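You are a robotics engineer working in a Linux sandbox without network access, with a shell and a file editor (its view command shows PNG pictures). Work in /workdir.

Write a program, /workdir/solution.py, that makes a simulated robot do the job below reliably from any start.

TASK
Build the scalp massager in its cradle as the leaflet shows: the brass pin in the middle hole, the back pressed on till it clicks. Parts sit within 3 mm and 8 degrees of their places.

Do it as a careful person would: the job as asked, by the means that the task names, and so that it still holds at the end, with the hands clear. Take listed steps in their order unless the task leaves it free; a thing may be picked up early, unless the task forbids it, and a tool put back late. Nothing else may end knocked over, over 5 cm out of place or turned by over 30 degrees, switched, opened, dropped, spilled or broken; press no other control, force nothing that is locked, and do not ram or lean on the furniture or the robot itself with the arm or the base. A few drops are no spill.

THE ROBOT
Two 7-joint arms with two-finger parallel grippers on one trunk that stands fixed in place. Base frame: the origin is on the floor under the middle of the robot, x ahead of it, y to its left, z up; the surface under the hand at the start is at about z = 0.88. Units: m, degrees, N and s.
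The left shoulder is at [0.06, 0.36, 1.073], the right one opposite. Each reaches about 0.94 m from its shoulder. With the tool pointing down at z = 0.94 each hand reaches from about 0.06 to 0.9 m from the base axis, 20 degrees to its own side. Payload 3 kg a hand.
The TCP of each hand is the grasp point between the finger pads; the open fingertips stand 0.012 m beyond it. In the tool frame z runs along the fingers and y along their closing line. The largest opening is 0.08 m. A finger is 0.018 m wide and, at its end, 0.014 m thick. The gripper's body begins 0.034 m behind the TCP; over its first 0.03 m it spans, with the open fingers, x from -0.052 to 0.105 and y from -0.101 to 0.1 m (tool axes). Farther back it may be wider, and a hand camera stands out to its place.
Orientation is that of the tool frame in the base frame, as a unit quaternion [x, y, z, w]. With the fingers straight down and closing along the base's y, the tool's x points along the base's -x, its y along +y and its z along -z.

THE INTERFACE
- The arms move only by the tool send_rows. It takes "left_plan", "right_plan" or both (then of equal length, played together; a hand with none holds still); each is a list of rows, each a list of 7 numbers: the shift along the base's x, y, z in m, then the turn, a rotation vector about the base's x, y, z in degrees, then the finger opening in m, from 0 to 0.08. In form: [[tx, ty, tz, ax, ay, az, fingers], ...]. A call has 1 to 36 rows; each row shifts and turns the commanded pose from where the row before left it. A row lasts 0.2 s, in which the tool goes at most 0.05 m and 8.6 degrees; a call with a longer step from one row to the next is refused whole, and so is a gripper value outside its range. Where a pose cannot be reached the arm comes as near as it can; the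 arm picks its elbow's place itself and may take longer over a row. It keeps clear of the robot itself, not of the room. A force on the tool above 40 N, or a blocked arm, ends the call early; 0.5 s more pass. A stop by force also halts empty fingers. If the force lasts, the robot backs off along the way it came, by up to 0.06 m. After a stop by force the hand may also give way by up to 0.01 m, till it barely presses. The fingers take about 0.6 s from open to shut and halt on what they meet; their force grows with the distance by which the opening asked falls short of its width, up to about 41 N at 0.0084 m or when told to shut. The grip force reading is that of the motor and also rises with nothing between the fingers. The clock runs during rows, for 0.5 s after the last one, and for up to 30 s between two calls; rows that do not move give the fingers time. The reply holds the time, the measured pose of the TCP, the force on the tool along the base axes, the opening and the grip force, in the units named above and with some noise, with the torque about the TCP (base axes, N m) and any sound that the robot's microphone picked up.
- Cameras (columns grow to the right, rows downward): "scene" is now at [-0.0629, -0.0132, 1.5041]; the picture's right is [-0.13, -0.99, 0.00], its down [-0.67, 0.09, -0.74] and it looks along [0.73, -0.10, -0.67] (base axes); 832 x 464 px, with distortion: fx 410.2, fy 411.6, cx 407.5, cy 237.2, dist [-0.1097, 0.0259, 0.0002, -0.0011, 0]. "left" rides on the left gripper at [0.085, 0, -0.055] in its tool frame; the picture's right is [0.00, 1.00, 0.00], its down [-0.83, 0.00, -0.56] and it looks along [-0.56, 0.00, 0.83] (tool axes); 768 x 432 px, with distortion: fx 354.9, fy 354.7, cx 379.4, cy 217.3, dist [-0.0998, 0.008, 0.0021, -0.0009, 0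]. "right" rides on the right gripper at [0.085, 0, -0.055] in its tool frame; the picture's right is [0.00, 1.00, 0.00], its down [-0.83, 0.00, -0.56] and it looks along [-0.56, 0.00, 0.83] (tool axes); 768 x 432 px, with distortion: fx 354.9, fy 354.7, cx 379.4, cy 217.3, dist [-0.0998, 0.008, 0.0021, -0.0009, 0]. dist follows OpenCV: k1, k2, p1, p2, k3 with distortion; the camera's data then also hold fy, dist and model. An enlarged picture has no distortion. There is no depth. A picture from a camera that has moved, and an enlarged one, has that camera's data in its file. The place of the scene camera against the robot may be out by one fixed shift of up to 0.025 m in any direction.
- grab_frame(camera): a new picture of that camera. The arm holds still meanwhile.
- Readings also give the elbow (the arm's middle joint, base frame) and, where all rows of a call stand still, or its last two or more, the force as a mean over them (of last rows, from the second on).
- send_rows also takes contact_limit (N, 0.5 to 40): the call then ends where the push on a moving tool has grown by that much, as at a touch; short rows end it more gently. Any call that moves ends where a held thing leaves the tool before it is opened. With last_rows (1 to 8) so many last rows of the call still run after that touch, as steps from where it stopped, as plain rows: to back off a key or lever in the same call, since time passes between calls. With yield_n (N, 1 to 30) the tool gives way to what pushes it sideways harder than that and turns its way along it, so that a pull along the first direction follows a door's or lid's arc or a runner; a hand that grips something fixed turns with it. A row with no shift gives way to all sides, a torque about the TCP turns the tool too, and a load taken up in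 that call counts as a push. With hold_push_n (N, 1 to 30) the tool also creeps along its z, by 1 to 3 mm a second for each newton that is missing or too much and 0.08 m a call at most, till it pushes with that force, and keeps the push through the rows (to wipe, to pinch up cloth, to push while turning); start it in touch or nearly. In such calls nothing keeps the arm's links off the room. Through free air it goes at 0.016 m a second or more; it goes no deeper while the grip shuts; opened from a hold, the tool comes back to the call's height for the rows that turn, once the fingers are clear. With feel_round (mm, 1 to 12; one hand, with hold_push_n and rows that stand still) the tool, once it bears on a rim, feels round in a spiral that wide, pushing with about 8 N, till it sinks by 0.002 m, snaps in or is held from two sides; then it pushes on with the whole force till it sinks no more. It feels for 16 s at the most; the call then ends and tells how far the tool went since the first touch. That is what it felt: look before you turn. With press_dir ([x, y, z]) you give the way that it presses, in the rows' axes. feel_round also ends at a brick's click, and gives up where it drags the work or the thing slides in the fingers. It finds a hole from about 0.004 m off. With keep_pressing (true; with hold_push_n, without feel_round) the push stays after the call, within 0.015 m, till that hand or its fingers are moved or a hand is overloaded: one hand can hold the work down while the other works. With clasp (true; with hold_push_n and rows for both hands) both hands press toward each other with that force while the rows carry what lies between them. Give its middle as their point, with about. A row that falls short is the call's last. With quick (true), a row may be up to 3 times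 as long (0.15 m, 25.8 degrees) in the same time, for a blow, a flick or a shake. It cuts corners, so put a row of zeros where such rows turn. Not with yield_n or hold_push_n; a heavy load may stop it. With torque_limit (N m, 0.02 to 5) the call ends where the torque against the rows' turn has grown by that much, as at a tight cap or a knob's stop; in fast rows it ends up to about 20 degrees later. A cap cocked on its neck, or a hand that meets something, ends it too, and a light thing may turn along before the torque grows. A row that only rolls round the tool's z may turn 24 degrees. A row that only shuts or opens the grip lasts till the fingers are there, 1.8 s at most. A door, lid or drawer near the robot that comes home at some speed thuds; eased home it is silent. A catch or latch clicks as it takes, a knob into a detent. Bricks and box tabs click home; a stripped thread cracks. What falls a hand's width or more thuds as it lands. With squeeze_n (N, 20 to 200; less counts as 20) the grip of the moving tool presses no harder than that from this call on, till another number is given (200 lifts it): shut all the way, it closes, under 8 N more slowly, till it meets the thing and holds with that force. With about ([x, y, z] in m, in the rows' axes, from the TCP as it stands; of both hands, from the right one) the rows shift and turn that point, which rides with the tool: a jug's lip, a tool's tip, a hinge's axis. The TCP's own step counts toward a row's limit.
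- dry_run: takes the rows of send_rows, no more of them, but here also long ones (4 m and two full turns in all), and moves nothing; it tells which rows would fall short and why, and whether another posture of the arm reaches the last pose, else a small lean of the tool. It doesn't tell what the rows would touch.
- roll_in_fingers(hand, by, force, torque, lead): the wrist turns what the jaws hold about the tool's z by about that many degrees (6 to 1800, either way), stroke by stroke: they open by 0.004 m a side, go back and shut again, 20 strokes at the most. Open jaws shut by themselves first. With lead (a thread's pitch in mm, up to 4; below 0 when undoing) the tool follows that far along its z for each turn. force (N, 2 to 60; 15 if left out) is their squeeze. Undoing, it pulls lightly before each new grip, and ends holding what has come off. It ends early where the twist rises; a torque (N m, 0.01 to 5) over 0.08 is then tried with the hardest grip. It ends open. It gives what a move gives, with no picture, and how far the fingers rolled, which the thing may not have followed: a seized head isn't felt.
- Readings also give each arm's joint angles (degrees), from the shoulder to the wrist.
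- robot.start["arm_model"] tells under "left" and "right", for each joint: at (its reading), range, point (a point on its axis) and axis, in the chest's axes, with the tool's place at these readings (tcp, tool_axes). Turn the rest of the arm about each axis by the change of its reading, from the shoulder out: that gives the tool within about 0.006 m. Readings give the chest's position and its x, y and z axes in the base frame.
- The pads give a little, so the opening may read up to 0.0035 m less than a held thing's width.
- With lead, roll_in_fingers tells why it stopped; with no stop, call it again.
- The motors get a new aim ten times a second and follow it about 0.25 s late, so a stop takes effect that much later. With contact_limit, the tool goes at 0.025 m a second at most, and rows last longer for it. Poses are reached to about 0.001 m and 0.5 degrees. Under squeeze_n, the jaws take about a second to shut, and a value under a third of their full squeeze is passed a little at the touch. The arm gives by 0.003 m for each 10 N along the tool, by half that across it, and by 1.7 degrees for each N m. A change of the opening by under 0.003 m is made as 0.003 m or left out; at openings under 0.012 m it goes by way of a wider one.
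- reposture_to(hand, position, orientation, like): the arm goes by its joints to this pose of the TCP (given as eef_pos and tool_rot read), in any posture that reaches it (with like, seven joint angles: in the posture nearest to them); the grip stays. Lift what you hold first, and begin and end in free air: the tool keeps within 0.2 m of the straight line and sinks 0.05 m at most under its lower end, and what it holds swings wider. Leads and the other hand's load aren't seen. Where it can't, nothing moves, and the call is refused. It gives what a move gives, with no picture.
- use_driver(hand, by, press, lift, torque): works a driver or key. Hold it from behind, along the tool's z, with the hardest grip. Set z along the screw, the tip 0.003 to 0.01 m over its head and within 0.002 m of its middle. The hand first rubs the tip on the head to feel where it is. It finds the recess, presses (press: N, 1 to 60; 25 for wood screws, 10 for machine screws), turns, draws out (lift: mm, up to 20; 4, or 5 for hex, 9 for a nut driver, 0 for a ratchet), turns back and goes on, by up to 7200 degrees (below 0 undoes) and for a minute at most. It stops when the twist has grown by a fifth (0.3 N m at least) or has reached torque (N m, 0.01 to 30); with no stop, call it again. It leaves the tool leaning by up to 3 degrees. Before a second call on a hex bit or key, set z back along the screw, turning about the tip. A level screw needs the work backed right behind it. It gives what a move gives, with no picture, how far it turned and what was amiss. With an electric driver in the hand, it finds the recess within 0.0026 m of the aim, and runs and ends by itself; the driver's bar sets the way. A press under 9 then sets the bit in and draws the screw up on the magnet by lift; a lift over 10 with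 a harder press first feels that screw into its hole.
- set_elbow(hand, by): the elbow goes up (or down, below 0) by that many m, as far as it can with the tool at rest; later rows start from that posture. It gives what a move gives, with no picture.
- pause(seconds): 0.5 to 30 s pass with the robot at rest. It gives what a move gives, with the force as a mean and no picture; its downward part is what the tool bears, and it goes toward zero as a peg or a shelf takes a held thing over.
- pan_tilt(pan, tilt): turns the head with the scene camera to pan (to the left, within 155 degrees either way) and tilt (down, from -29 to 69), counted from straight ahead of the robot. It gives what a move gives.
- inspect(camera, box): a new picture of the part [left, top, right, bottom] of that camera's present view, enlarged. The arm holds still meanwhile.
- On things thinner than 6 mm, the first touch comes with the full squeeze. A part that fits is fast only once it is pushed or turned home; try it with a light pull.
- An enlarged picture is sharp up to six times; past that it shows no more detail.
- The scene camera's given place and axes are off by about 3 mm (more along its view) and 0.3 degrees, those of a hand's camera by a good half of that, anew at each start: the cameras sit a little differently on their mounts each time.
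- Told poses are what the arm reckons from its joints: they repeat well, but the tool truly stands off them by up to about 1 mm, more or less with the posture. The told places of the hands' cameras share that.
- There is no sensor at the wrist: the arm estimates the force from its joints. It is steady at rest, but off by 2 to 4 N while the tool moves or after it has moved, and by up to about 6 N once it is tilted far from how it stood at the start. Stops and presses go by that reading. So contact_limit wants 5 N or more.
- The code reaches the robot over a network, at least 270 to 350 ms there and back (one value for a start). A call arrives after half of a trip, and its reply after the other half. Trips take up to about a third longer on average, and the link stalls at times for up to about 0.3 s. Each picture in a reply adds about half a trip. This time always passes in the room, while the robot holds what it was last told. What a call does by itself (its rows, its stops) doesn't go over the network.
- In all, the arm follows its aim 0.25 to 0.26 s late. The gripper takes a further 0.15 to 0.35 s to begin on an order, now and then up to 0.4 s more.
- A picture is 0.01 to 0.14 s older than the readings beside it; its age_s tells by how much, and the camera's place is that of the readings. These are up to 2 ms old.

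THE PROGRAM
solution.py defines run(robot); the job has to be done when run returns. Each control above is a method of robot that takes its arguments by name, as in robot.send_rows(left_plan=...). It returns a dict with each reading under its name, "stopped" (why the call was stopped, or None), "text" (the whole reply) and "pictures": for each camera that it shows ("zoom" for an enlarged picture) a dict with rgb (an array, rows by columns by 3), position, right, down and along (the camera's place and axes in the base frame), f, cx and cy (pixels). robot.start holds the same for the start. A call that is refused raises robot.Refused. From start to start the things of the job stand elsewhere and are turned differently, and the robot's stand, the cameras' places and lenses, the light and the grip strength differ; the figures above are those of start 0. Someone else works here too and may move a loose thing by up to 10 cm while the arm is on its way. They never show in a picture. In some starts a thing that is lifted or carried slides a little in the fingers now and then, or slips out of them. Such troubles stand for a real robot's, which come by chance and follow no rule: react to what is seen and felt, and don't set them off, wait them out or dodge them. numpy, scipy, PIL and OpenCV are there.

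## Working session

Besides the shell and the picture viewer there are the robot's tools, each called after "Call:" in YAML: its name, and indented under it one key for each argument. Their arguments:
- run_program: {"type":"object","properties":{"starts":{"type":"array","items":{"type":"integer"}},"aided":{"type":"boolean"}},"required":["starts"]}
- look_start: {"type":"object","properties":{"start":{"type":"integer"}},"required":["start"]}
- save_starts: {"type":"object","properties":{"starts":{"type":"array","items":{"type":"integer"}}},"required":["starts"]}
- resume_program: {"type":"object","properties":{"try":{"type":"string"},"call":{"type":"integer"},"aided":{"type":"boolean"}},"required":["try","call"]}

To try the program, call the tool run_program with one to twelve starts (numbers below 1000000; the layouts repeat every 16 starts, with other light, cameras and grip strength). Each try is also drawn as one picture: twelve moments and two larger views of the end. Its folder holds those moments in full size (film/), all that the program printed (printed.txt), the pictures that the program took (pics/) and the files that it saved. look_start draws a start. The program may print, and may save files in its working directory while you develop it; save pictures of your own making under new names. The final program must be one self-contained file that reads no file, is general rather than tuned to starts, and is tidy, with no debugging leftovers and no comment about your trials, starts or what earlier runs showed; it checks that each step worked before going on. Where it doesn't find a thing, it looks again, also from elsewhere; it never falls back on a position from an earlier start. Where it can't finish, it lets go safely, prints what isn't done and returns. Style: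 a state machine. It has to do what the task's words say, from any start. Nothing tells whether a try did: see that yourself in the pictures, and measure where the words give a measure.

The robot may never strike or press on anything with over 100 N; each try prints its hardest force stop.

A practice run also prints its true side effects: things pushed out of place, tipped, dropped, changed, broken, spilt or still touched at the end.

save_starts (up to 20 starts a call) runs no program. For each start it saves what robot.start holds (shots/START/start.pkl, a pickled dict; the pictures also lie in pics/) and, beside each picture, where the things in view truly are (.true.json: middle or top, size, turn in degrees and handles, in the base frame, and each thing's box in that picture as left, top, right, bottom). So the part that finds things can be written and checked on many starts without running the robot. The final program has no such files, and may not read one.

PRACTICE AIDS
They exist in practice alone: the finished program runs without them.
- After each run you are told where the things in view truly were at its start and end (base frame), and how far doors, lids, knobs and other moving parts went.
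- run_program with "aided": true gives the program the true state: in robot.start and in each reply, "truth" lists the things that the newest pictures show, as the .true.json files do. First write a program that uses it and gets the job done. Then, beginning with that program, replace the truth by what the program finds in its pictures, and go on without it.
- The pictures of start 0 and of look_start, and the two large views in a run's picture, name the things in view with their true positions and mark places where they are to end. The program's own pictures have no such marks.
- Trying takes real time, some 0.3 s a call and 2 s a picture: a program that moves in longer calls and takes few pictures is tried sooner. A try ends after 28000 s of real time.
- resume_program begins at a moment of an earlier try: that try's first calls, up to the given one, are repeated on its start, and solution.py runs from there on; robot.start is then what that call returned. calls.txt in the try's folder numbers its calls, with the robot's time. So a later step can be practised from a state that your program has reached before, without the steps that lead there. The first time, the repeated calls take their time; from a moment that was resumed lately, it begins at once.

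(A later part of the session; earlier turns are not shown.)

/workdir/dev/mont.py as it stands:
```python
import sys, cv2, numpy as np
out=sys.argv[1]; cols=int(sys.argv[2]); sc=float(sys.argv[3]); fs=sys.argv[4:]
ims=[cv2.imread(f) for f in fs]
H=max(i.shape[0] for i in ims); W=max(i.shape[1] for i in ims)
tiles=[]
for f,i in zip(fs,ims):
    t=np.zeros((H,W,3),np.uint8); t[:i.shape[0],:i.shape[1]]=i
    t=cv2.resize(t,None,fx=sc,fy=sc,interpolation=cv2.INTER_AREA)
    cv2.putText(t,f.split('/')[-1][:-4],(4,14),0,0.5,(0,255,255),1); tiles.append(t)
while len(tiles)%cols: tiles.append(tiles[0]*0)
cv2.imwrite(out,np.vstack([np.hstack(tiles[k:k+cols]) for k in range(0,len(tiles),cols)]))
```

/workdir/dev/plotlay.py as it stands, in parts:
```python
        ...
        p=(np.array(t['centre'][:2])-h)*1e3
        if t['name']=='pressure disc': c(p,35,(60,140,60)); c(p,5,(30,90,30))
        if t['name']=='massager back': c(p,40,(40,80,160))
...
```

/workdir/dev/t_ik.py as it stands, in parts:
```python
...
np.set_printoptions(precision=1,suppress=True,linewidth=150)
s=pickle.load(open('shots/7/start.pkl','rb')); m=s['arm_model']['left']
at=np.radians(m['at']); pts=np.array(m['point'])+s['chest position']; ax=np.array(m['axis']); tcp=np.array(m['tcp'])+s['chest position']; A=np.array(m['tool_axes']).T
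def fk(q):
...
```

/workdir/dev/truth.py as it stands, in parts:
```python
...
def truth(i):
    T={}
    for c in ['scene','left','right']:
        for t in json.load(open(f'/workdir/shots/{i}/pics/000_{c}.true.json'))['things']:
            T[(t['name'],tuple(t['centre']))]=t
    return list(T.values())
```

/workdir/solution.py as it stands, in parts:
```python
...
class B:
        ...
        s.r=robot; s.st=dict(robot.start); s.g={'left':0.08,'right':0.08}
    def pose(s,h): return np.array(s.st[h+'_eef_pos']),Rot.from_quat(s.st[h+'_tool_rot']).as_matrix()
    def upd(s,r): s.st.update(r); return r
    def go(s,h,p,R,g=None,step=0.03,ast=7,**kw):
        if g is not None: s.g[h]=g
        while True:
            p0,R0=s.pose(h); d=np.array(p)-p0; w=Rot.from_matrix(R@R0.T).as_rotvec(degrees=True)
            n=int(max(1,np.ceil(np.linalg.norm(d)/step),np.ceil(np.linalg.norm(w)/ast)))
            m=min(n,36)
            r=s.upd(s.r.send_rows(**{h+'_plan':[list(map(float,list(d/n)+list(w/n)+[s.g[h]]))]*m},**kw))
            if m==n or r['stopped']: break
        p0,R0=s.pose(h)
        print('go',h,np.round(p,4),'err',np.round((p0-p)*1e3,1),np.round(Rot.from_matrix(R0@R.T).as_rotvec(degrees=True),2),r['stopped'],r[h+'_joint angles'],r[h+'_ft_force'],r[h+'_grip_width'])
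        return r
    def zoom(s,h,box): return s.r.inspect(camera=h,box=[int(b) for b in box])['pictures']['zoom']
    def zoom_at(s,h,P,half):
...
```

View /workdir/dev/b.png

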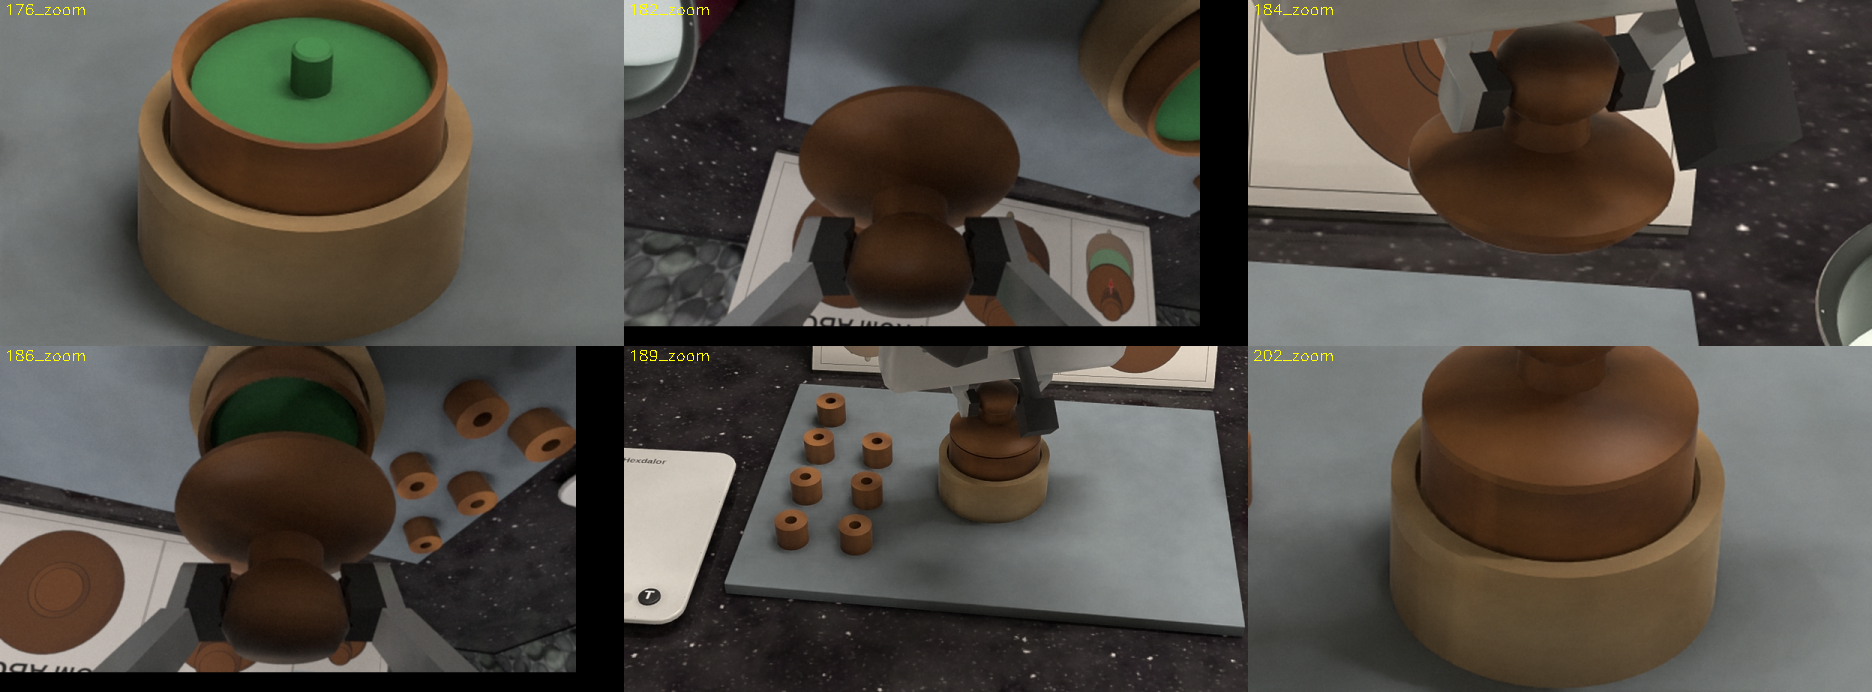

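```bash
mkdir -p /workdir/dev/src; cd /workdir/dev/src; cat > 00_head.py <<'EOF'
"""Builds the scalp massager in its cradle: brass pin, six wooden pins, pressure disc, back.

The parts are found with the hand cameras, by colour first and then by fitting their known shapes
to the edges in the pictures. Every grasp is chosen by checking a model of the hand against the
things around the part. A state machine (class Job) takes the leaflet's steps in their order and
looks at the result of each one before it goes on.
"""
import itertools
from collections import namedtuple

import cv2
import numpy as np
from scipy import ndimage
from scipy.spatial.transform import Rotation

MM = 0.001
UP = np.array([0.0, 0.0, 1.0])
TOOL_DOWN = np.diag([-1.0, 1.0, -1.0])
COUNTER_HEIGHT = 0.88

Pose = namedtuple("Pose", "p R")


class Setback(Exception):
    """A step did not go as planned; the job looks around and carries on from what it sees."""


# ---------------------------------------------------------------------------------- geometry

def unit(v):
    return v / np.linalg.norm(v, axis=-1, keepdims=True)


def spin(vector):
    return Rotation.from_rotvec(vector).as_matrix()


def spin_of(matrix):
    return Rotation.from_matrix(matrix).as_rotvec()


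def yaw(degrees):
    return spin(np.multiply.outer(np.radians(degrees), UP))


def attitude(heading, tilt=0.0, roll=0.0):
    """Tool axes. The camera looks along the heading; a positive tilt leans the fingers that way."""
    angles = np.stack(np.broadcast_arrays(heading, roll, np.negative(tilt)), -1)
    return Rotation.from_euler("ZXY", angles, degrees=True).as_matrix() @ TOOL_DOWN


def attitude_angles(R):
    heading, roll, pitch = Rotation.from_matrix(R @ TOOL_DOWN).as_euler("ZXY", degrees=True)
    return np.array([heading, -pitch, roll])


def turn_onto(a, b):
    """The shortest rotation that takes the direction a to the direction b."""
    normal = np.cross(a, b)
    sine = np.linalg.norm(normal)
    if sine < 1e-9:
        normal, sine = unit(np.cross(a, [0.6, 0.8, 0.0])), 1.0
        return spin(normal * (np.pi if a @ b < 0 else 0.0))
    return spin(normal / sine * np.arctan2(sine, a @ b))


def angle_between(a, b):
    return np.degrees(np.arccos(np.clip(a @ b, -1.0, 1.0)))


def direction(heading, elevation=0.0):
    h, e = np.broadcast_arrays(np.radians(heading), np.radians(elevation))
    return np.stack([np.cos(h) * np.cos(e), np.sin(h) * np.cos(e), np.sin(e)], -1)


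def heading_of(v):
    return np.degrees(np.arctan2(v[1], v[0]))


def combinations(*values):
    """One array per argument; together they hold every combination of the values."""
    return [grid.ravel() for grid in np.meshgrid(*values, indexing="ij")]


def raised(pose, height):
    return Pose(pose.p + height * UP, pose.R)


EOF
cat > 10_shapes.py <<'EOF'
# ---------------------------------------------------------------------------------- the parts

class Shape:
    """A turned part. The outline runs from the foot to the top, as (radius, height) in mm."""
    CELL = 0.2 * MM
    BORDER = 12 * MM

    def __init__(self, name, outline, creases=()):
        self.name = name
        self.outline = np.array(outline, float) * MM
        self.creases = set(creases)
        self.radius, self.length = self.outline.max(0)
        step = unit(np.diff(self.outline, axis=0))
        self.normals = np.column_stack([step[:, 1], -step[:, 0]])
        self.field = self._distance_field()

    def _distance_field(self):
        size = np.ceil((self.outline.max(0) + [self.BORDER, 2 * self.BORDER]) / self.CELL).astype(int)
        spots = np.moveaxis(np.indices(size), 0, -1) * self.CELL - [0, self.BORDER]
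        nearest = np.full(size, np.inf)
        inside = np.zeros(size, bool)
        for a, b in zip(self.outline, self.outline[1:]):
            share = np.clip((spots - a) @ (b - a) / ((b - a) @ (b - a)), 0, 1)
            nearest = np.minimum(nearest, np.linalg.norm(spots - a - share[..., None] * (b - a), axis=-1))
            if a[1] != b[1]:
                crossing = a[0] + (spots[..., 1] - a[1]) * (b[0] - a[0]) / (b[1] - a[1])
                inside ^= ((a[1] > spots[..., 1]) != (b[1] > spots[..., 1])) & (spots[..., 0] < crossing)
        return np.where(inside, -nearest, nearest).astype(np.float32)

    def distance(self, radius, height):
        row = np.minimum(radius / self.CELL + 0.5, self.field.shape[0] - 1).astype(int)
        column = np.clip((height + self.BORDER) / self.CELL + 0.5, 0, self.field.shape[1] - 1).astype(int)
        return self.field[row, column]


def pin_shape(name, length):
    neck = length - 10
    return Shape(name, [(0, 0), (2.2, 0), (2.9, 1), (3.7, 4), (4.5, 20), (4.5, neck), (7, neck),
                        (7, length - 1), (6, length), (0, length)], creases=(6, 7))


WOOD = pin_shape("wooden pin", 44)
BRASS = pin_shape("brass pin", 38)
DISC = Shape("pressure disc", [(0, 0), (35, 0), (35, 4), (6, 4), (6, 18), (5, 19), (0, 19)], creases=(2, 4))
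BACK = Shape("back", [(0, 0), (36, 0), (36, 8), (40, 8), (40, 11), (30, 16), (12, 20), (12, 28), (18, 35),
                      (18, 48), (13, 54), (0, 54)], creases=(3,))
HEAD = Shape("head", [(0, 0), (40, 0), (40, 31), (37, 31), (36, 28), (36, 8), (0, 8)], creases=(2, 3))
CRADLE = Shape("cradle", [(36, 0), (49, 0), (49, 41), (42, 41), (42, 32), (36, 32), (36, 0)], creases=(2, 3))
STAND = Shape("stand", [(5, 0), (14, 0), (14, 21), (5, 21), (5, 0)], creases=(2, 3))
PINS = (BRASS, WOOD)

BOARD_HALF = np.array([150, 210]) * MM
BOARD_THICKNESS = 12 * MM
STAND_PLACES = np.array([(-90, 110), (-30, 110), (30, 110), (-90, 165), (-30, 165), (30, 165), (90, 165)]) * MM
HEAD_LIFT = 32 * MM
HEAD_FLOOR = 8 * MM
HOLE_CIRCLE = 24 * MM
HOLE_RADIUS = 4.6 * MM
PIN_HEAD = 10 * MM


class Body:
    """A turned part at a place: its foot and the direction from there to its top."""

    def __init__(self, shape, foot, axis=UP):
        self.shape = shape
        self.foot = np.array(foot, float)
        self.axis = unit(np.array(axis, float))

    def at(self, height):
        return self.foot + np.multiply.outer(height, self.axis)

    @property
    def middle(self):
        return self.at(self.shape.length / 2)

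    @property
    def top(self):
        return self.at(self.shape.length)

    def moved(self, shift, turn=np.eye(3)):
        """The body turned about its middle and shifted."""
        axis = turn @ self.axis
        return Body(self.shape, self.middle + shift - axis * self.shape.length / 2, axis)

    def into(self, pose):
        return Body(self.shape, (self.foot - pose.p) @ pose.R, self.axis @ pose.R)

    def out_of(self, pose):
        return Body(self.shape, pose.p + pose.R @ self.foot, pose.R @ self.axis)

    def bounds(self):
        spread = self.shape.radius * np.sqrt(np.maximum(1 - self.axis ** 2, 0))
        return np.minimum(self.foot, self.top) - spread, np.maximum(self.foot, self.top) + spread

    def distance(self, points):
        offset = points - self.foot
        height = offset @ self.axis
        radius = np.sqrt(np.maximum(np.einsum("...i,...i", offset, offset) - height ** 2, 0))
        return self.shape.distance(radius, height)

    def skin(self, spacing=2 * MM):
        """Points on the surface."""
        outline = self.shape.outline
        rings = np.vstack([np.linspace(a, b, int(np.linalg.norm(b - a) / spacing) + 2)
                           for a, b in zip(outline, outline[1:])])
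        around = direction(np.arange(0, 360, 22.5)) @ turn_onto(UP, self.axis).T
        return (self.at(rings[:, 1])[:, None] + rings[:, :1, None] * around).reshape(-1, 3)

    def edges(self, eye):
        """Points and tangents of the outline and the creases that face an eye."""
        shape = self.shape
        eye_height = (eye - self.foot) @ self.axis
        sideways = eye - self.at(eye_height)
        eye_radius = np.linalg.norm(sideways)
        toward = sideways / eye_radius
        across = np.cross(self.axis, toward)
        points, tangents = [], []
        for i, ((r, h), (r2, h2), (nr, nh)) in enumerate(zip(shape.outline, shape.outline[1:], shape.normals)):
            cosine = (r + nh / nr * (h - eye_height)) / eye_radius if nr > 1e-6 else 2.0
            if abs(cosine) < 1:
                count = max(1, int(np.hypot(r2 - r, h2 - h) / (1.5 * MM)))
                share = (np.arange(count)[:, None] + 0.5) / count
                for side in (1, -1):
                    out = cosine * toward + side * np.sqrt(1 - cosine ** 2) * across
                    run = (r2 - r) * out + (h2 - h) * self.axis
                    points.append(self.at(h) + r * out + share * run)
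                    tangents.append(np.tile(unit(run), (count, 1)))
            mr, mh = shape.normals[i - 1]
            if i == 0 or mr * nh - mh * nr < 0:
                continue
            angle = np.linspace(0, 2 * np.pi, int(np.clip(4000 * r, 16, 90)), endpoint=False)
            facing = sum(a * (eye_radius * np.cos(angle) - r) + b * (eye_height - h) > 0
                         for a, b in ((mr, mh), (nr, nh)))
            angle = angle[(facing == 1) | ((facing == 2) & (i in shape.creases))]
            out = np.outer(np.cos(angle), toward) + np.outer(np.sin(angle), across)
            points.append(self.at(h) + r * out)
            tangents.append(np.cross(self.axis, out))
        return np.vstack(points), np.vstack(tangents)


class Board:
    """The parts board: the middle of its top face and its heading."""

    def __init__(self, middle, heading):
        self.middle = np.array(middle, float)
        self.heading = heading
        self.R = yaw(heading)
        self.cradle = Body(CRADLE, self.middle)
        self.stands = [Body(STAND, self.place(*spot)) for spot in STAND_PLACES]
        self.height = self.middle[2]
        self.counter = self.height - BOARD_THICKNESS

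    def place(self, x, y, z=0.0):
        return self.middle + np.stack(np.broadcast_arrays(x, y, z), -1) @ self.R.T

    def local(self, points):
        return (points - self.middle) @ self.R

    def outside(self, points):
        """How far points lie beyond the board's rim, seen from above."""
        return (np.abs(self.local(points)[..., :2]) - BOARD_HALF).max(-1)

    def ground(self, points):
        return np.where(self.outside(points) < 0, self.height, self.counter)

    def bounds(self):
        spread = np.append(np.abs(self.R[:2, :2]) @ BOARD_HALF, 0)
        return self.middle - spread - BOARD_THICKNESS * UP, self.middle + spread

    def distance(self, points):
        return np.maximum(self.outside(points), points[..., 2] - self.height)

    def edges(self, eye):
        """Points and tangents of the rim, except where the eye also sees the board's side."""
        corners = self.place(*(BOARD_HALF * [(1, 1), (-1, 1), (-1, -1), (1, -1), (1, 1)]).T)
        points, tangents = [np.zeros((0, 3))], [np.zeros((0, 3))]
        for a, b in zip(corners, corners[1:]):
            if not 0 < np.cross(unit(b - a), UP) @ unit(eye - (a + b) / 2) < 0.3:
                points.append(np.linspace(a, b, 40)[1:-1])
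                tangents.append(np.tile(unit(b - a), (38, 1)))
        return np.vstack(points), np.vstack(tangents)


def distance_to(things, points, limit=Shape.BORDER):
    """The distance from each point to the nearest of the things, up to a limit."""
    flat = points.reshape(-1, 3)
    result = np.full(len(flat), limit)
    low, high = flat.min(0, initial=np.inf), flat.max(0, initial=-np.inf)
    columns = np.ascontiguousarray(flat.T)
    for thing in things:
        first, last = thing.bounds()
        first, last = first - limit, last + limit
        if (first > high).any() or (last < low).any():
            continue
        near = np.flatnonzero((columns[2] < last[2]) & (columns[1] > first[1]) & (columns[1] < last[1])
                              & (columns[0] > first[0]) & (columns[0] < last[0]))
        result[near] = np.minimum(result[near], thing.distance(flat[near]))
    return result.reshape(points.shape[:-1])


EOF
cat > 20_hand.py <<'EOF'
# ---------------------------------------------------------------------------------- the hand

CAMERA_PLACE = np.array([0.085, 0.0, -0.055])
CAMERA_LOOK = unit(np.array([-0.5625, 0.0, 0.8268]))
CAMERA_AXES = np.array([[0.0, 1.0, 0.0], np.cross(CAMERA_LOOK, [0.0, 1.0, 0.0]), CAMERA_LOOK])
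PAD_HALF_WIDTH = 9 * MM
PAD_END = 12 * MM


def block(first, second):
    """The eight corners of a tapered block between two rectangles (x0, x1, y0, y1, z), in mm."""
    return np.array([[[(x, y, z) for y in (y0, y1)] for x in (x0, x1)]
                     for x0, x1, y0, y1, z in (first, second)], float) * MM


def block_skin(corners, spacing):
    spans = [np.linalg.norm(np.diff(corners, axis=k), axis=-1).max() for k in range(3)]
    shares = combinations(*(np.linspace(0, 1, int(span / spacing) + 2) for span in spans))
    shares = np.array(shares)[:, np.isin(shares, (0.0, 1.0)).any(0)]
    return np.einsum("in,jn,kn,ijkl->nl", *(np.stack([1 - s, s]) for s in shares), corners)


FINGER_BLOCKS = [block((-9, 9, 0, 14, 12), (-9, 9, 0, 14, -5)),
                 block((-9, 9, 6, 14.5, -5), (-10, 10, 16, 25.5, -23)),
                 block((-10, 10, 10, 25.5, -23), (-10.5, 10.5, 10, 25.5, -35))]
PALM_BLOCKS = [block((-16, 16, -96, 96, -34), (-18.5, 18.5, -105, 105, -48)),
               block((-18.5, 18.5, -105, 105, -48), (-26, 26, -105, 105, -100)),
               block((-52, -20, -16, 16, -43), (-52, -20, -16, 16, -81)),
               block((89, 93, -13, 13, -46), (72, 109, -13, 13, -64)),
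               block((72, 109, -13, 13, -64), (80, 96, -13, 13, -83)),
               block((74, 80, -6, 6, -64), (22, 36, -6, 6, -93)),
               block((-45, 45, -45, 45, -100), (-60, 60, -60, 60, -150))]


class HandPoints:
    """Points on the hand, for checking it against the things around."""

    def __init__(self, finger_spacing, palm_spacings):
        finger = np.vstack([block_skin(b, finger_spacing) for b in FINGER_BLOCKS])
        palm = np.vstack([block_skin(b, s) for b, s in zip(PALM_BLOCKS, palm_spacings)])
        self.points = np.vstack([finger, finger * [1, -1, 1], palm])
        self.side = np.repeat([0.5, -0.5, 0.0], [len(finger), len(finger), len(palm)])

    def placed(self, p, R, opening):
        """The points in the room; the arguments may hold many poses."""
        points = self.points @ np.swapaxes(R, -1, -2) + p[..., None, :]
        return points + np.multiply.outer(opening, self.side)[..., None] * R[..., None, :, 1]


FINE_HAND = HandPoints(2.5 * MM, np.array([4, 14, 5, 5, 8, 8, 30]) * MM)
ROUGH_HAND = HandPoints(12 * MM, np.array([25, 300, 30, 30, 60, 60, 300]) * MM)


class Kinematics:
    """The arm's joints, and the posture that it takes when it follows a path of the tool."""
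    ELBOW, WRIST = 3, 5

    def __init__(self, model, chest):
        self.rest = np.radians(model["at"])
        self.limits = np.radians(model["range"])
        self.pivots = np.array(model["point"]) + chest
        self.axes = unit(np.array(model["axis"], float))
        self.tool = Pose(np.array(model["tcp"]) + chest, Rotation.from_matrix(np.transpose(model["tool_axes"])).as_matrix())
        self.shoulder = self.pivots[0]
        to_tool = (self.tool.p - self.pivots[self.WRIST]) @ self.tool.R
        self.tool_length, self.tool_offset = to_tool[2], np.hypot(*to_tool[:2])
        self.length = sum(np.linalg.norm(self.pivots[self.ELBOW] - self.pivots[k]) for k in (0, self.WRIST))

    def forward(self, joints):
        R, shift = np.eye(3), np.zeros(3)
        pivots, axes = np.empty((7, 3)), np.empty((7, 3))
        for i, turn in enumerate(spin(self.axes * (joints - self.rest)[:, None])):
            pivots[i], axes[i] = R @ self.pivots[i] + shift, R @ self.axes[i]
            R = R @ turn
            shift = pivots[i] - R @ self.pivots[i]
        return Pose(R @ self.tool.p + shift, R @ self.tool.R), pivots, axes

    def spare_reach(self, p, R):
        """How much farther the wrist could be from the shoulder; the arguments may hold many poses."""
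        offset = p - self.tool_length * R[..., 2] - self.shoulder
        along = (offset * R[..., 2]).sum(-1)
        across = np.sqrt(np.maximum((offset ** 2).sum(-1) - along ** 2, 0))
        return self.length - np.hypot(along, across - self.tool_offset)

    def follow(self, joints, path):
        """The joint angles at each pose of a path, or None where the arm cannot follow it."""
        postures = []
        for goal in path:
            before = joints
            for _ in range(6):
                tool, pivots, axes = self.forward(joints)
                error = np.append(goal.p - tool.p, spin_of(goal.R @ tool.R.T))
                if np.abs(error).max() < 1.5 * MM:
                    break
                J = np.vstack([np.cross(axes, tool.p - pivots).T, axes.T])
                joints = joints + J.T @ np.linalg.solve(J @ J.T + 1e-5 * np.eye(6), error)
            else:
                return None
            spare = np.minimum(joints - self.limits[:, 0], self.limits[:, 1] - joints).min()
            if spare < np.radians(4) or np.abs(joints - before).max() > np.radians(28):
                return None
            postures.append(joints)
        return np.array(postures)


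def line(start, goal, windings=0, stride=0.035, swing=7.0):
    """Poses from start to goal that set off and arrive gently; windings adds full turns of heading."""
    first, last = attitude_angles(start.R), attitude_angles(goal.R)
    change = last - first
    change[0] = (change[0] + 180) % 360 - 180 + 360 * windings
    turning = np.hypot(abs(change[0]) + 0.5 * abs(change[2]), abs(change[1]) + 0.5 * abs(change[2]))
    count = int(max(np.linalg.norm(goal.p - start.p) / stride, turning / swing)) + 3
    speeds = np.minimum(np.minimum(np.arange(count) + 1, count - np.arange(count)), 3.0)
    speeds = np.append(speeds, 1.0) if count < 4 else np.insert(speeds, count // 2, 3.0)
    shares = np.cumsum(speeds) / speeds.sum()
    turns = attitude(*(first + np.outer(shares, change)).T)
    return [Pose(start.p + s * (goal.p - start.p), R) for s, R in zip(shares, turns)]


class Arm:
    """One arm: what it was last told, what it reads, and its hand camera."""
    ROWS_PER_CALL = 36

    def __init__(self, robot, side, readings):
        self.robot, self.side, self.readings = robot, side, readings
        self.kinematics = Kinematics(robot.start["arm_model"][side], robot.start["chest position"])
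        self.lens = robot.start["pictures"][side]
        self.camera_error = np.zeros(3)
        self.aim = self.pose
        self.opening = min(self.width, 0.08)
        self.heard = ""

    @property
    def pose(self):
        return Pose(np.array(self.readings[self.side + "_eef_pos"], float),
                    Rotation.from_quat(self.readings[self.side + "_tool_rot"]).as_matrix())

    @property
    def joints(self):
        return np.radians(self.readings[self.side + "_joint angles"])

    @property
    def width(self):
        return self.readings[self.side + "_grip_width"]

    @property
    def force(self):
        return np.array(self.readings[self.side + "_ft_force"], float)

    def send(self, path, **options):
        """Runs along a path. Returns why the arm was stopped, or None."""
        for first in range(0, len(path), self.ROWS_PER_CALL):
            rows = []
            for pose in path[first:first + self.ROWS_PER_CALL]:
                turn = np.degrees(spin_of(pose.R @ self.aim.R.T))
                rows.append([float(v) for v in (*(pose.p - self.aim.p), *turn, self.opening)])
                self.aim = pose
            reply = self.robot.send_rows(**{self.side + "_plan": rows}, **options)
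            self.readings.update(reply)
            self.heard += str(reply.get("heard") or "")
            if reply["stopped"]:
                self.aim = self.pose
                return reply["stopped"]
        return None

    def set_fingers(self, opening, **options):
        self.opening = float(np.clip(opening, 0.0, 0.08))
        self.send([self.aim], **options)

    def picture(self, points=None):
        """A picture of the hand camera; with points, enlarged so that it just holds them."""
        if points is None:
            return View(self.robot.grab_frame(camera=self.side)["pictures"][self.side], self)
        right, down, along = CAMERA_AXES @ self.pose.R.T
        whole = View(dict(self.lens, position=self.pose.p + self.pose.R @ CAMERA_PLACE,
                          right=right, down=down, along=along), self)
        pixels = whole.project(points)
        size = np.array(whole.size, float)
        low, high = np.clip(pixels.min(0), 0, size), np.clip(pixels.max(0), 0, size)
        half = size / 2 * np.clip(((high - low) / size).max(), 0.18, 1.0)
        middle = np.clip((low + high) / 2, half, size - half)
        box = [int(v) for v in (*(middle - half), *(middle + half))]
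        return View(self.robot.inspect(camera=self.side, box=box)["pictures"]["zoom"], self)


EOF
cat > 30_view.py <<'EOF'
# ---------------------------------------------------------------------------------- pictures

class View:
    """A picture with its camera. The camera's place and axes can be corrected after the fact."""

    def __init__(self, picture, arm=None):
        self.rgb = np.asarray(picture["rgb"])
        self.size = self.rgb.shape[1::-1]
        self.focal = np.array([picture["f"], picture.get("fy") or picture["f"]])
        self.centre = np.array([picture["cx"], picture["cy"]])
        self.distortion = picture["dist"][:4] if picture.get("dist") is not None else np.zeros(4)
        self.told = np.array(picture["position"], float)
        self.axes = Rotation.from_matrix([picture["right"], picture["down"], picture["along"]]).as_matrix()
        self.eye = self.told
        self.arm = arm
        self.free = np.ones(self.rgb.shape[:2], np.uint8)
        if arm is not None:
            self.tool = arm.pose
            self.eye = self.told + self.tool.R @ arm.camera_error
            self._mask_fingers(arm.width)

    def _mask_fingers(self, width):
        for corners, side in itertools.product(FINGER_BLOCKS, (1, -1)):
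            grown = corners + 1.5 * MM * np.sign(corners - corners.mean((0, 1, 2)))
            points = (block_skin(grown, 6 * MM) + [0, width / 2, 0]) * [1, side, 1]
            hull = cv2.convexHull(self.project(self.tool.p + points @ self.tool.R.T).astype(np.int32))
            cv2.fillConvexPoly(self.free, hull, 0)

    def project(self, points):
        local = (points - self.eye) @ self.axes.T
        flat = local[..., :2] / np.maximum(local[..., 2:], 1e-3)
        flat = flat / np.maximum(np.linalg.norm(flat, axis=-1, keepdims=True) / 1.7, 1.0)
        x, y = flat[..., 0], flat[..., 1]
        k1, k2, p1, p2 = self.distortion
        r2 = x * x + y * y
        scale = 1 + k1 * r2 + k2 * r2 * r2
        bent = np.stack([x * scale + 2 * p1 * x * y + p2 * (r2 + 2 * x * x),
                         y * scale + 2 * p2 * x * y + p1 * (r2 + 2 * y * y)], -1)
        return bent * self.focal + self.centre

    def pixels_per_metre(self, point):
        return self.focal[0] / max((point - self.eye) @ self.axes[2], 0.02)

    def shows(self, points, things=()):
        """Which points lie in the picture, hidden neither by the fingers nor by the things."""
        shown = sample(self.free, self.project(points), cv2.INTER_NEAREST) > 0
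        if len(things) and shown.any():
            starts = points[shown][:, None]
            rays = starts + np.arange(1.0, 85.0, 1.4)[:, None] * MM * unit(self.eye - starts)
            shown[shown] = distance_to(things, rays, 0.0).min(1) > -0.25 * MM
        return shown


def sample(image, pixels, method=cv2.INTER_LINEAR):
    """The image's values at an array of (column, row); zero outside of it."""
    flat = pixels.reshape(-1, 2)
    padded = np.resize(flat, (len(flat) // 1024 + 1, 1024, 2)).astype(np.float32)
    values = cv2.remap(image, padded, None, method).reshape(-1, *image.shape[2:])
    return values[:len(flat)].reshape(*pixels.shape[:-1], *image.shape[2:])


EOF
cd /workdir; cat > dev/collect.py <<'EOF'
def run(robot):
    import pickle
    rd=dict(robot.start); L=Arm(robot,'left',rd); Rr=Arm(robot,'right',rd)
    cup=np.array([t for t in robot.start['truth'] if t['name']=='massager head'][0]['centre'])*[1,1,0]+[0,0,0.892]
    out=[]; truth={}
    def go(a,goal):
        for w in (0,-1,1):
            path=line(a.aim,goal,w); q=a.kinematics.follow(a.joints,path)
            if q is not None: break
        else:
            print('no path'); return False
        s=a.send(path+[path[-1]]); print(a.side,len(path),s,np.round((a.pose.p-goal.p)*1e3,1),np.round(np.degrees(spin_of(a.pose.R@goal.R.T)),2),np.round(np.degrees(a.joints)),np.round(np.degrees(a.joints-q[-1])))
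        return True
    class Tap:
        start=robot.start
        def __getattr__(s,n):
            def f(**k):
                r=getattr(robot,n)(**k)
                if r.get('pictures'):
                    pic=list(r['pictures'].values())[0]
                    out.append((pic,k['camera'],{a:b for a,b in rd.items() if a.startswith(('left_','right_'))}))
                    for t in r.get('truth',[]): truth[t['name'],tuple(t['centre'])]=t
                return r
            return f
    L.robot=Tap(); 
    go(Rr,Pose(np.array([0.36,-0.33,1.2]),attitude(0)))
    for eye,R in [((-0.20,0.03,0.27),attitude(0,0)),((0.0,0.25,0.27),attitude(-90,-8)),((0.03,0.07,0.28),attitude(180,-30)),((-0.03,-0.12,0.30),attitude(170,-34))]:
        go(L,Pose(cup+eye-R@CAMERA_PLACE,R))
        L.picture()
        L.picture(cup+np.array([[-0.13,-0.03,0],[0.14,0.22,0],[-0.13,0.22,0],[0.14,-0.03,0]]))
    pickle.dump((robot.start,out,list(truth.values())),open('views.pkl','wb'))
EOF
cat dev/src/[0-3]*.py dev/collect.py > solution.py; python3 -c "
import time; t=time.time(); import solution as s; print(time.time()-t, len(s.FINE_HAND.points), len(s.ROUGH_HAND.points))"
```

```text
0.5219426155090332 4586 270
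```

Call:
run_program:
  starts: [1,4]
  aided: true

```text
start 1: the program ran to its end; ended at 22 s after 13 calls; force stops 0; side effects: none; picture: runs/010_start1/film.png
truly, at the start (base frame, m): brass pin middle [0.664, 0.044, 0.898], turned -16.0 degrees; wooden pin middle [0.652, 0.254, 0.897], turned 2.0 degrees; wooden pin middle [0.685, 0.116, 0.897], turned 88.0 degrees; wooden pin middle [0.705, 0.21, 0.914], turned -90.0 degrees; wooden pin middle [0.765, 0.21, 0.914], turned -90.0 degrees; wooden pin middle [0.749, 0.109, 0.897], turned -89.0 degrees; wooden pin middle [0.825, 0.21, 0.914], turned -90.0 degrees; pressure disc middle [0.615, -0.03, 0.901], turned -21.0 degrees; massager back middle [0.795, -0.095, 0.919], turned -90.0 degrees; saucepan middle [0.703, -0.271, 0.922], turned -175.0 degrees; massager head middle [0.735, 0.045, 0.939], turned -90.0 degrees; massager parts board middle [0.735, 0.045, 0.906], turned -90.0 degrees; kitchen scale tare button middle [0.556, 0.307, 0.899], slid to -0.0 (shut 0.0, open 0.002); plastic jar middle [0.805, 0.538, 1.188], turned -90.0 degrees; kitchen scale middle [0.64, 0.365, 0.889], turned -88.0 degrees; massager leaflet middle [1.016, -0.008, 1.013], turned -93.0 degrees
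truly, at the end (base frame, m): brass pin middle [0.664, 0.044, 0.898], turned -16.0 degrees; wooden pin middle [0.652, 0.254, 0.897], turned 2.0 degrees; wooden pin middle [0.685, 0.116, 0.897], turned 88.0 degrees; wooden pin middle [0.705, 0.21, 0.914], turned -90.0 degrees; wooden pin middle [0.765, 0.21, 0.914], turned -90.0 degrees; wooden pin middle [0.749, 0.109, 0.897], turned -89.0 degrees; wooden pin middle [0.825, 0.21, 0.914], turned -90.0 degrees; pressure disc middle [0.615, -0.03, 0.901], turned -21.0 degrees; massager back middle [0.795, -0.095, 0.919], turned -90.0 degrees; massager head middle [0.735, 0.045, 0.939], turned -90.0 degrees; massager parts board middle [0.735, 0.045, 0.906], turned -90.0 degrees; saucepan middle [0.703, -0.271, 0.922], turned -175.0 degrees; massager leaflet middle [1.016, -0.008, 1.013], turned -93.0 degrees; kitchen scale tare button middle [0.556, 0.307, 0.899], slid to -0.0 (shut 0.0, open 0.002)
truly, parts that move: kitchen scale tare button slides from 0 (shut) to 2 (open) mm: -0 at the start, -0 to -0 on the way, -0 at the end
right 14 None [ 0.2 -0.3  0. ] [ 0.    0.   -0.23] [  9. -47.  -2. 141.  -2.  86.   8.] [-0. -0.  0. -0.  0. -0. -0.]
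left 13 None [-0.2 -0.6 -0.7] [0. 0. 0.] [14. 13. 15. 96. -4. 71. 29.] [ 0.  0. -0.  0.  0. -0. -0.]
left 16 None [-0.3 -0.6  0.1] [-0.13  0.25 -0.06] [  1.  28.  18.  77. -16.  79. -70.] [ 0.  0. -0. -0.  0.  0. -0.]
left 17 None [-1.1 -0.6  0.1] [ 0.25  0.09 -0.05] [  -5.   17.   29.  106.  -33.   35. -136.] [ 0. -0. -0.  0.  0.  0. -0.]
left 9 None [-1.  -0.7 -0.2] [ 0.21 -0.12 -0.14] [  10.   23.   31.   96.  -43.   39. -126.] [ 0. -0. -0.  0. -0. -0.  0.]

start 4: the program ran to its end; ended at 22 s after 13 calls; force stops 0; side effects: none; picture: runs/010_start4/film.png
truly, at the start (base frame, m): brass pin middle [0.516, -0.077, 0.886], turned -62.0 degrees; wooden pin middle [0.573, 0.271, 0.885], turned -105.0 degrees; wooden pin middle [0.595, 0.155, 0.914], turned -90.0 degrees; wooden pin middle [0.655, 0.21, 0.914], turned -90.0 degrees; wooden pin middle [0.715, 0.21, 0.914], turned -90.0 degrees; wooden pin middle [0.715, 0.155, 0.914], turned -90.0 degrees; wooden pin middle [0.824, 0.204, 0.897], turned -76.0 degrees; pressure disc middle [0.805, 0.12, 0.901], turned 28.0 degrees; massager back middle [0.745, -0.095, 0.919], turned -90.0 degrees; saucepan middle [0.653, -0.271, 0.922], turned -175.0 degrees; jar lid middle [0.755, 0.538, 1.252], turned -90.0 degrees; plastic jar middle [0.755, 0.538, 1.188], turned -90.0 degrees; kitchen scale tare button middle [0.506, 0.307, 0.899], slid to -0.0 (shut 0.0, open 0.002); kitchen scale middle [0.59, 0.365, 0.889], turned -88.0 degrees; massager head middle [0.685, 0.045, 0.939], turned -90.0 degrees; massager parts board middle [0.685, 0.045, 0.906], turned -90.0 degrees
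truly, at the end (base frame, m): brass pin middle [0.516, -0.077, 0.886], turned -62.0 degrees; wooden pin middle [0.573, 0.271, 0.885], turned -105.0 degrees; wooden pin middle [0.595, 0.155, 0.914], turned -90.0 degrees; wooden pin middle [0.655, 0.21, 0.914], turned -90.0 degrees; wooden pin middle [0.715, 0.21, 0.914], turned -90.0 degrees; wooden pin middle [0.715, 0.155, 0.914], turned -90.0 degrees; wooden pin middle [0.824, 0.204, 0.897], turned -76.0 degrees; pressure disc middle [0.805, 0.12, 0.901], turned 28.0 degrees; massager back middle [0.745, -0.095, 0.919], turned -90.0 degrees; massager head middle [0.685, 0.045, 0.939], turned -90.0 degrees; massager parts board middle [0.685, 0.045, 0.906], turned -90.0 degrees; saucepan middle [0.653, -0.271, 0.922], turned -175.0 degrees; massager leaflet middle [0.978, 0.032, 1.013], turned -90.0 degrees; kitchen scale tare button middle [0.506, 0.307, 0.899], slid to -0.0 (shut 0.0, open 0.002); steel bowl middle [0.625, -0.515, 0.906], turned -90.0 degrees
truly, parts that move: kitchen scale tare button slides from 0 (shut) to 2 (open) mm: -0 at the start, -0 to -0 on the way, -0 at the end
right 10 None [ 0.2 -0.5 -0.2] [0. 0. 0.] [  6. -47.   0. 141.   0.  86.   6.] [-0.  0. -0. -0. -0.  0. -0.]
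left 10 None [-0.3  0.3 -0.2] [ 0.    0.   -0.11] [ 14.   5.  15. 107.  -2.  68.  30.] [ 0.  0. -0. -0. -0.  0.  0.]
left 16 None [ 0.  -0.2  0.1] [-0.05 -0.01  0.08] [  3.  17.  14.  92. -12.  74. -70.] [ 0. -0. -0.  0.  0.  0.  0.]
left 17 None [-0.5 -0.2  0.4] [ 0.22 -0.13  0.06] [   1.    8.   23.  117.  -29.   31. -136.] [ 0. -0. -0. -0. -0.  0.  0.]
left 9 None [-0.7 -0.4 -0.2] [-0.04 -0.1  -0.09] [  14.   15.   27.  106.  -40.   36. -123.] [ 0. -0. -0.  0. -0. -0.  0.]
```

```bash
cd /workdir; R=runs/010_start4/pics; python3 dev/mont.py dev/a.png 2 0.8 $(ls $R/*.png | tail -8); ls runs/010_start4; df -h . | tail -1
```

```text
calls.txt
film
film.png
pics
printed.txt
solution.py
views.pkl
/dev/vda        252G  1.6G   80G   2% /
```

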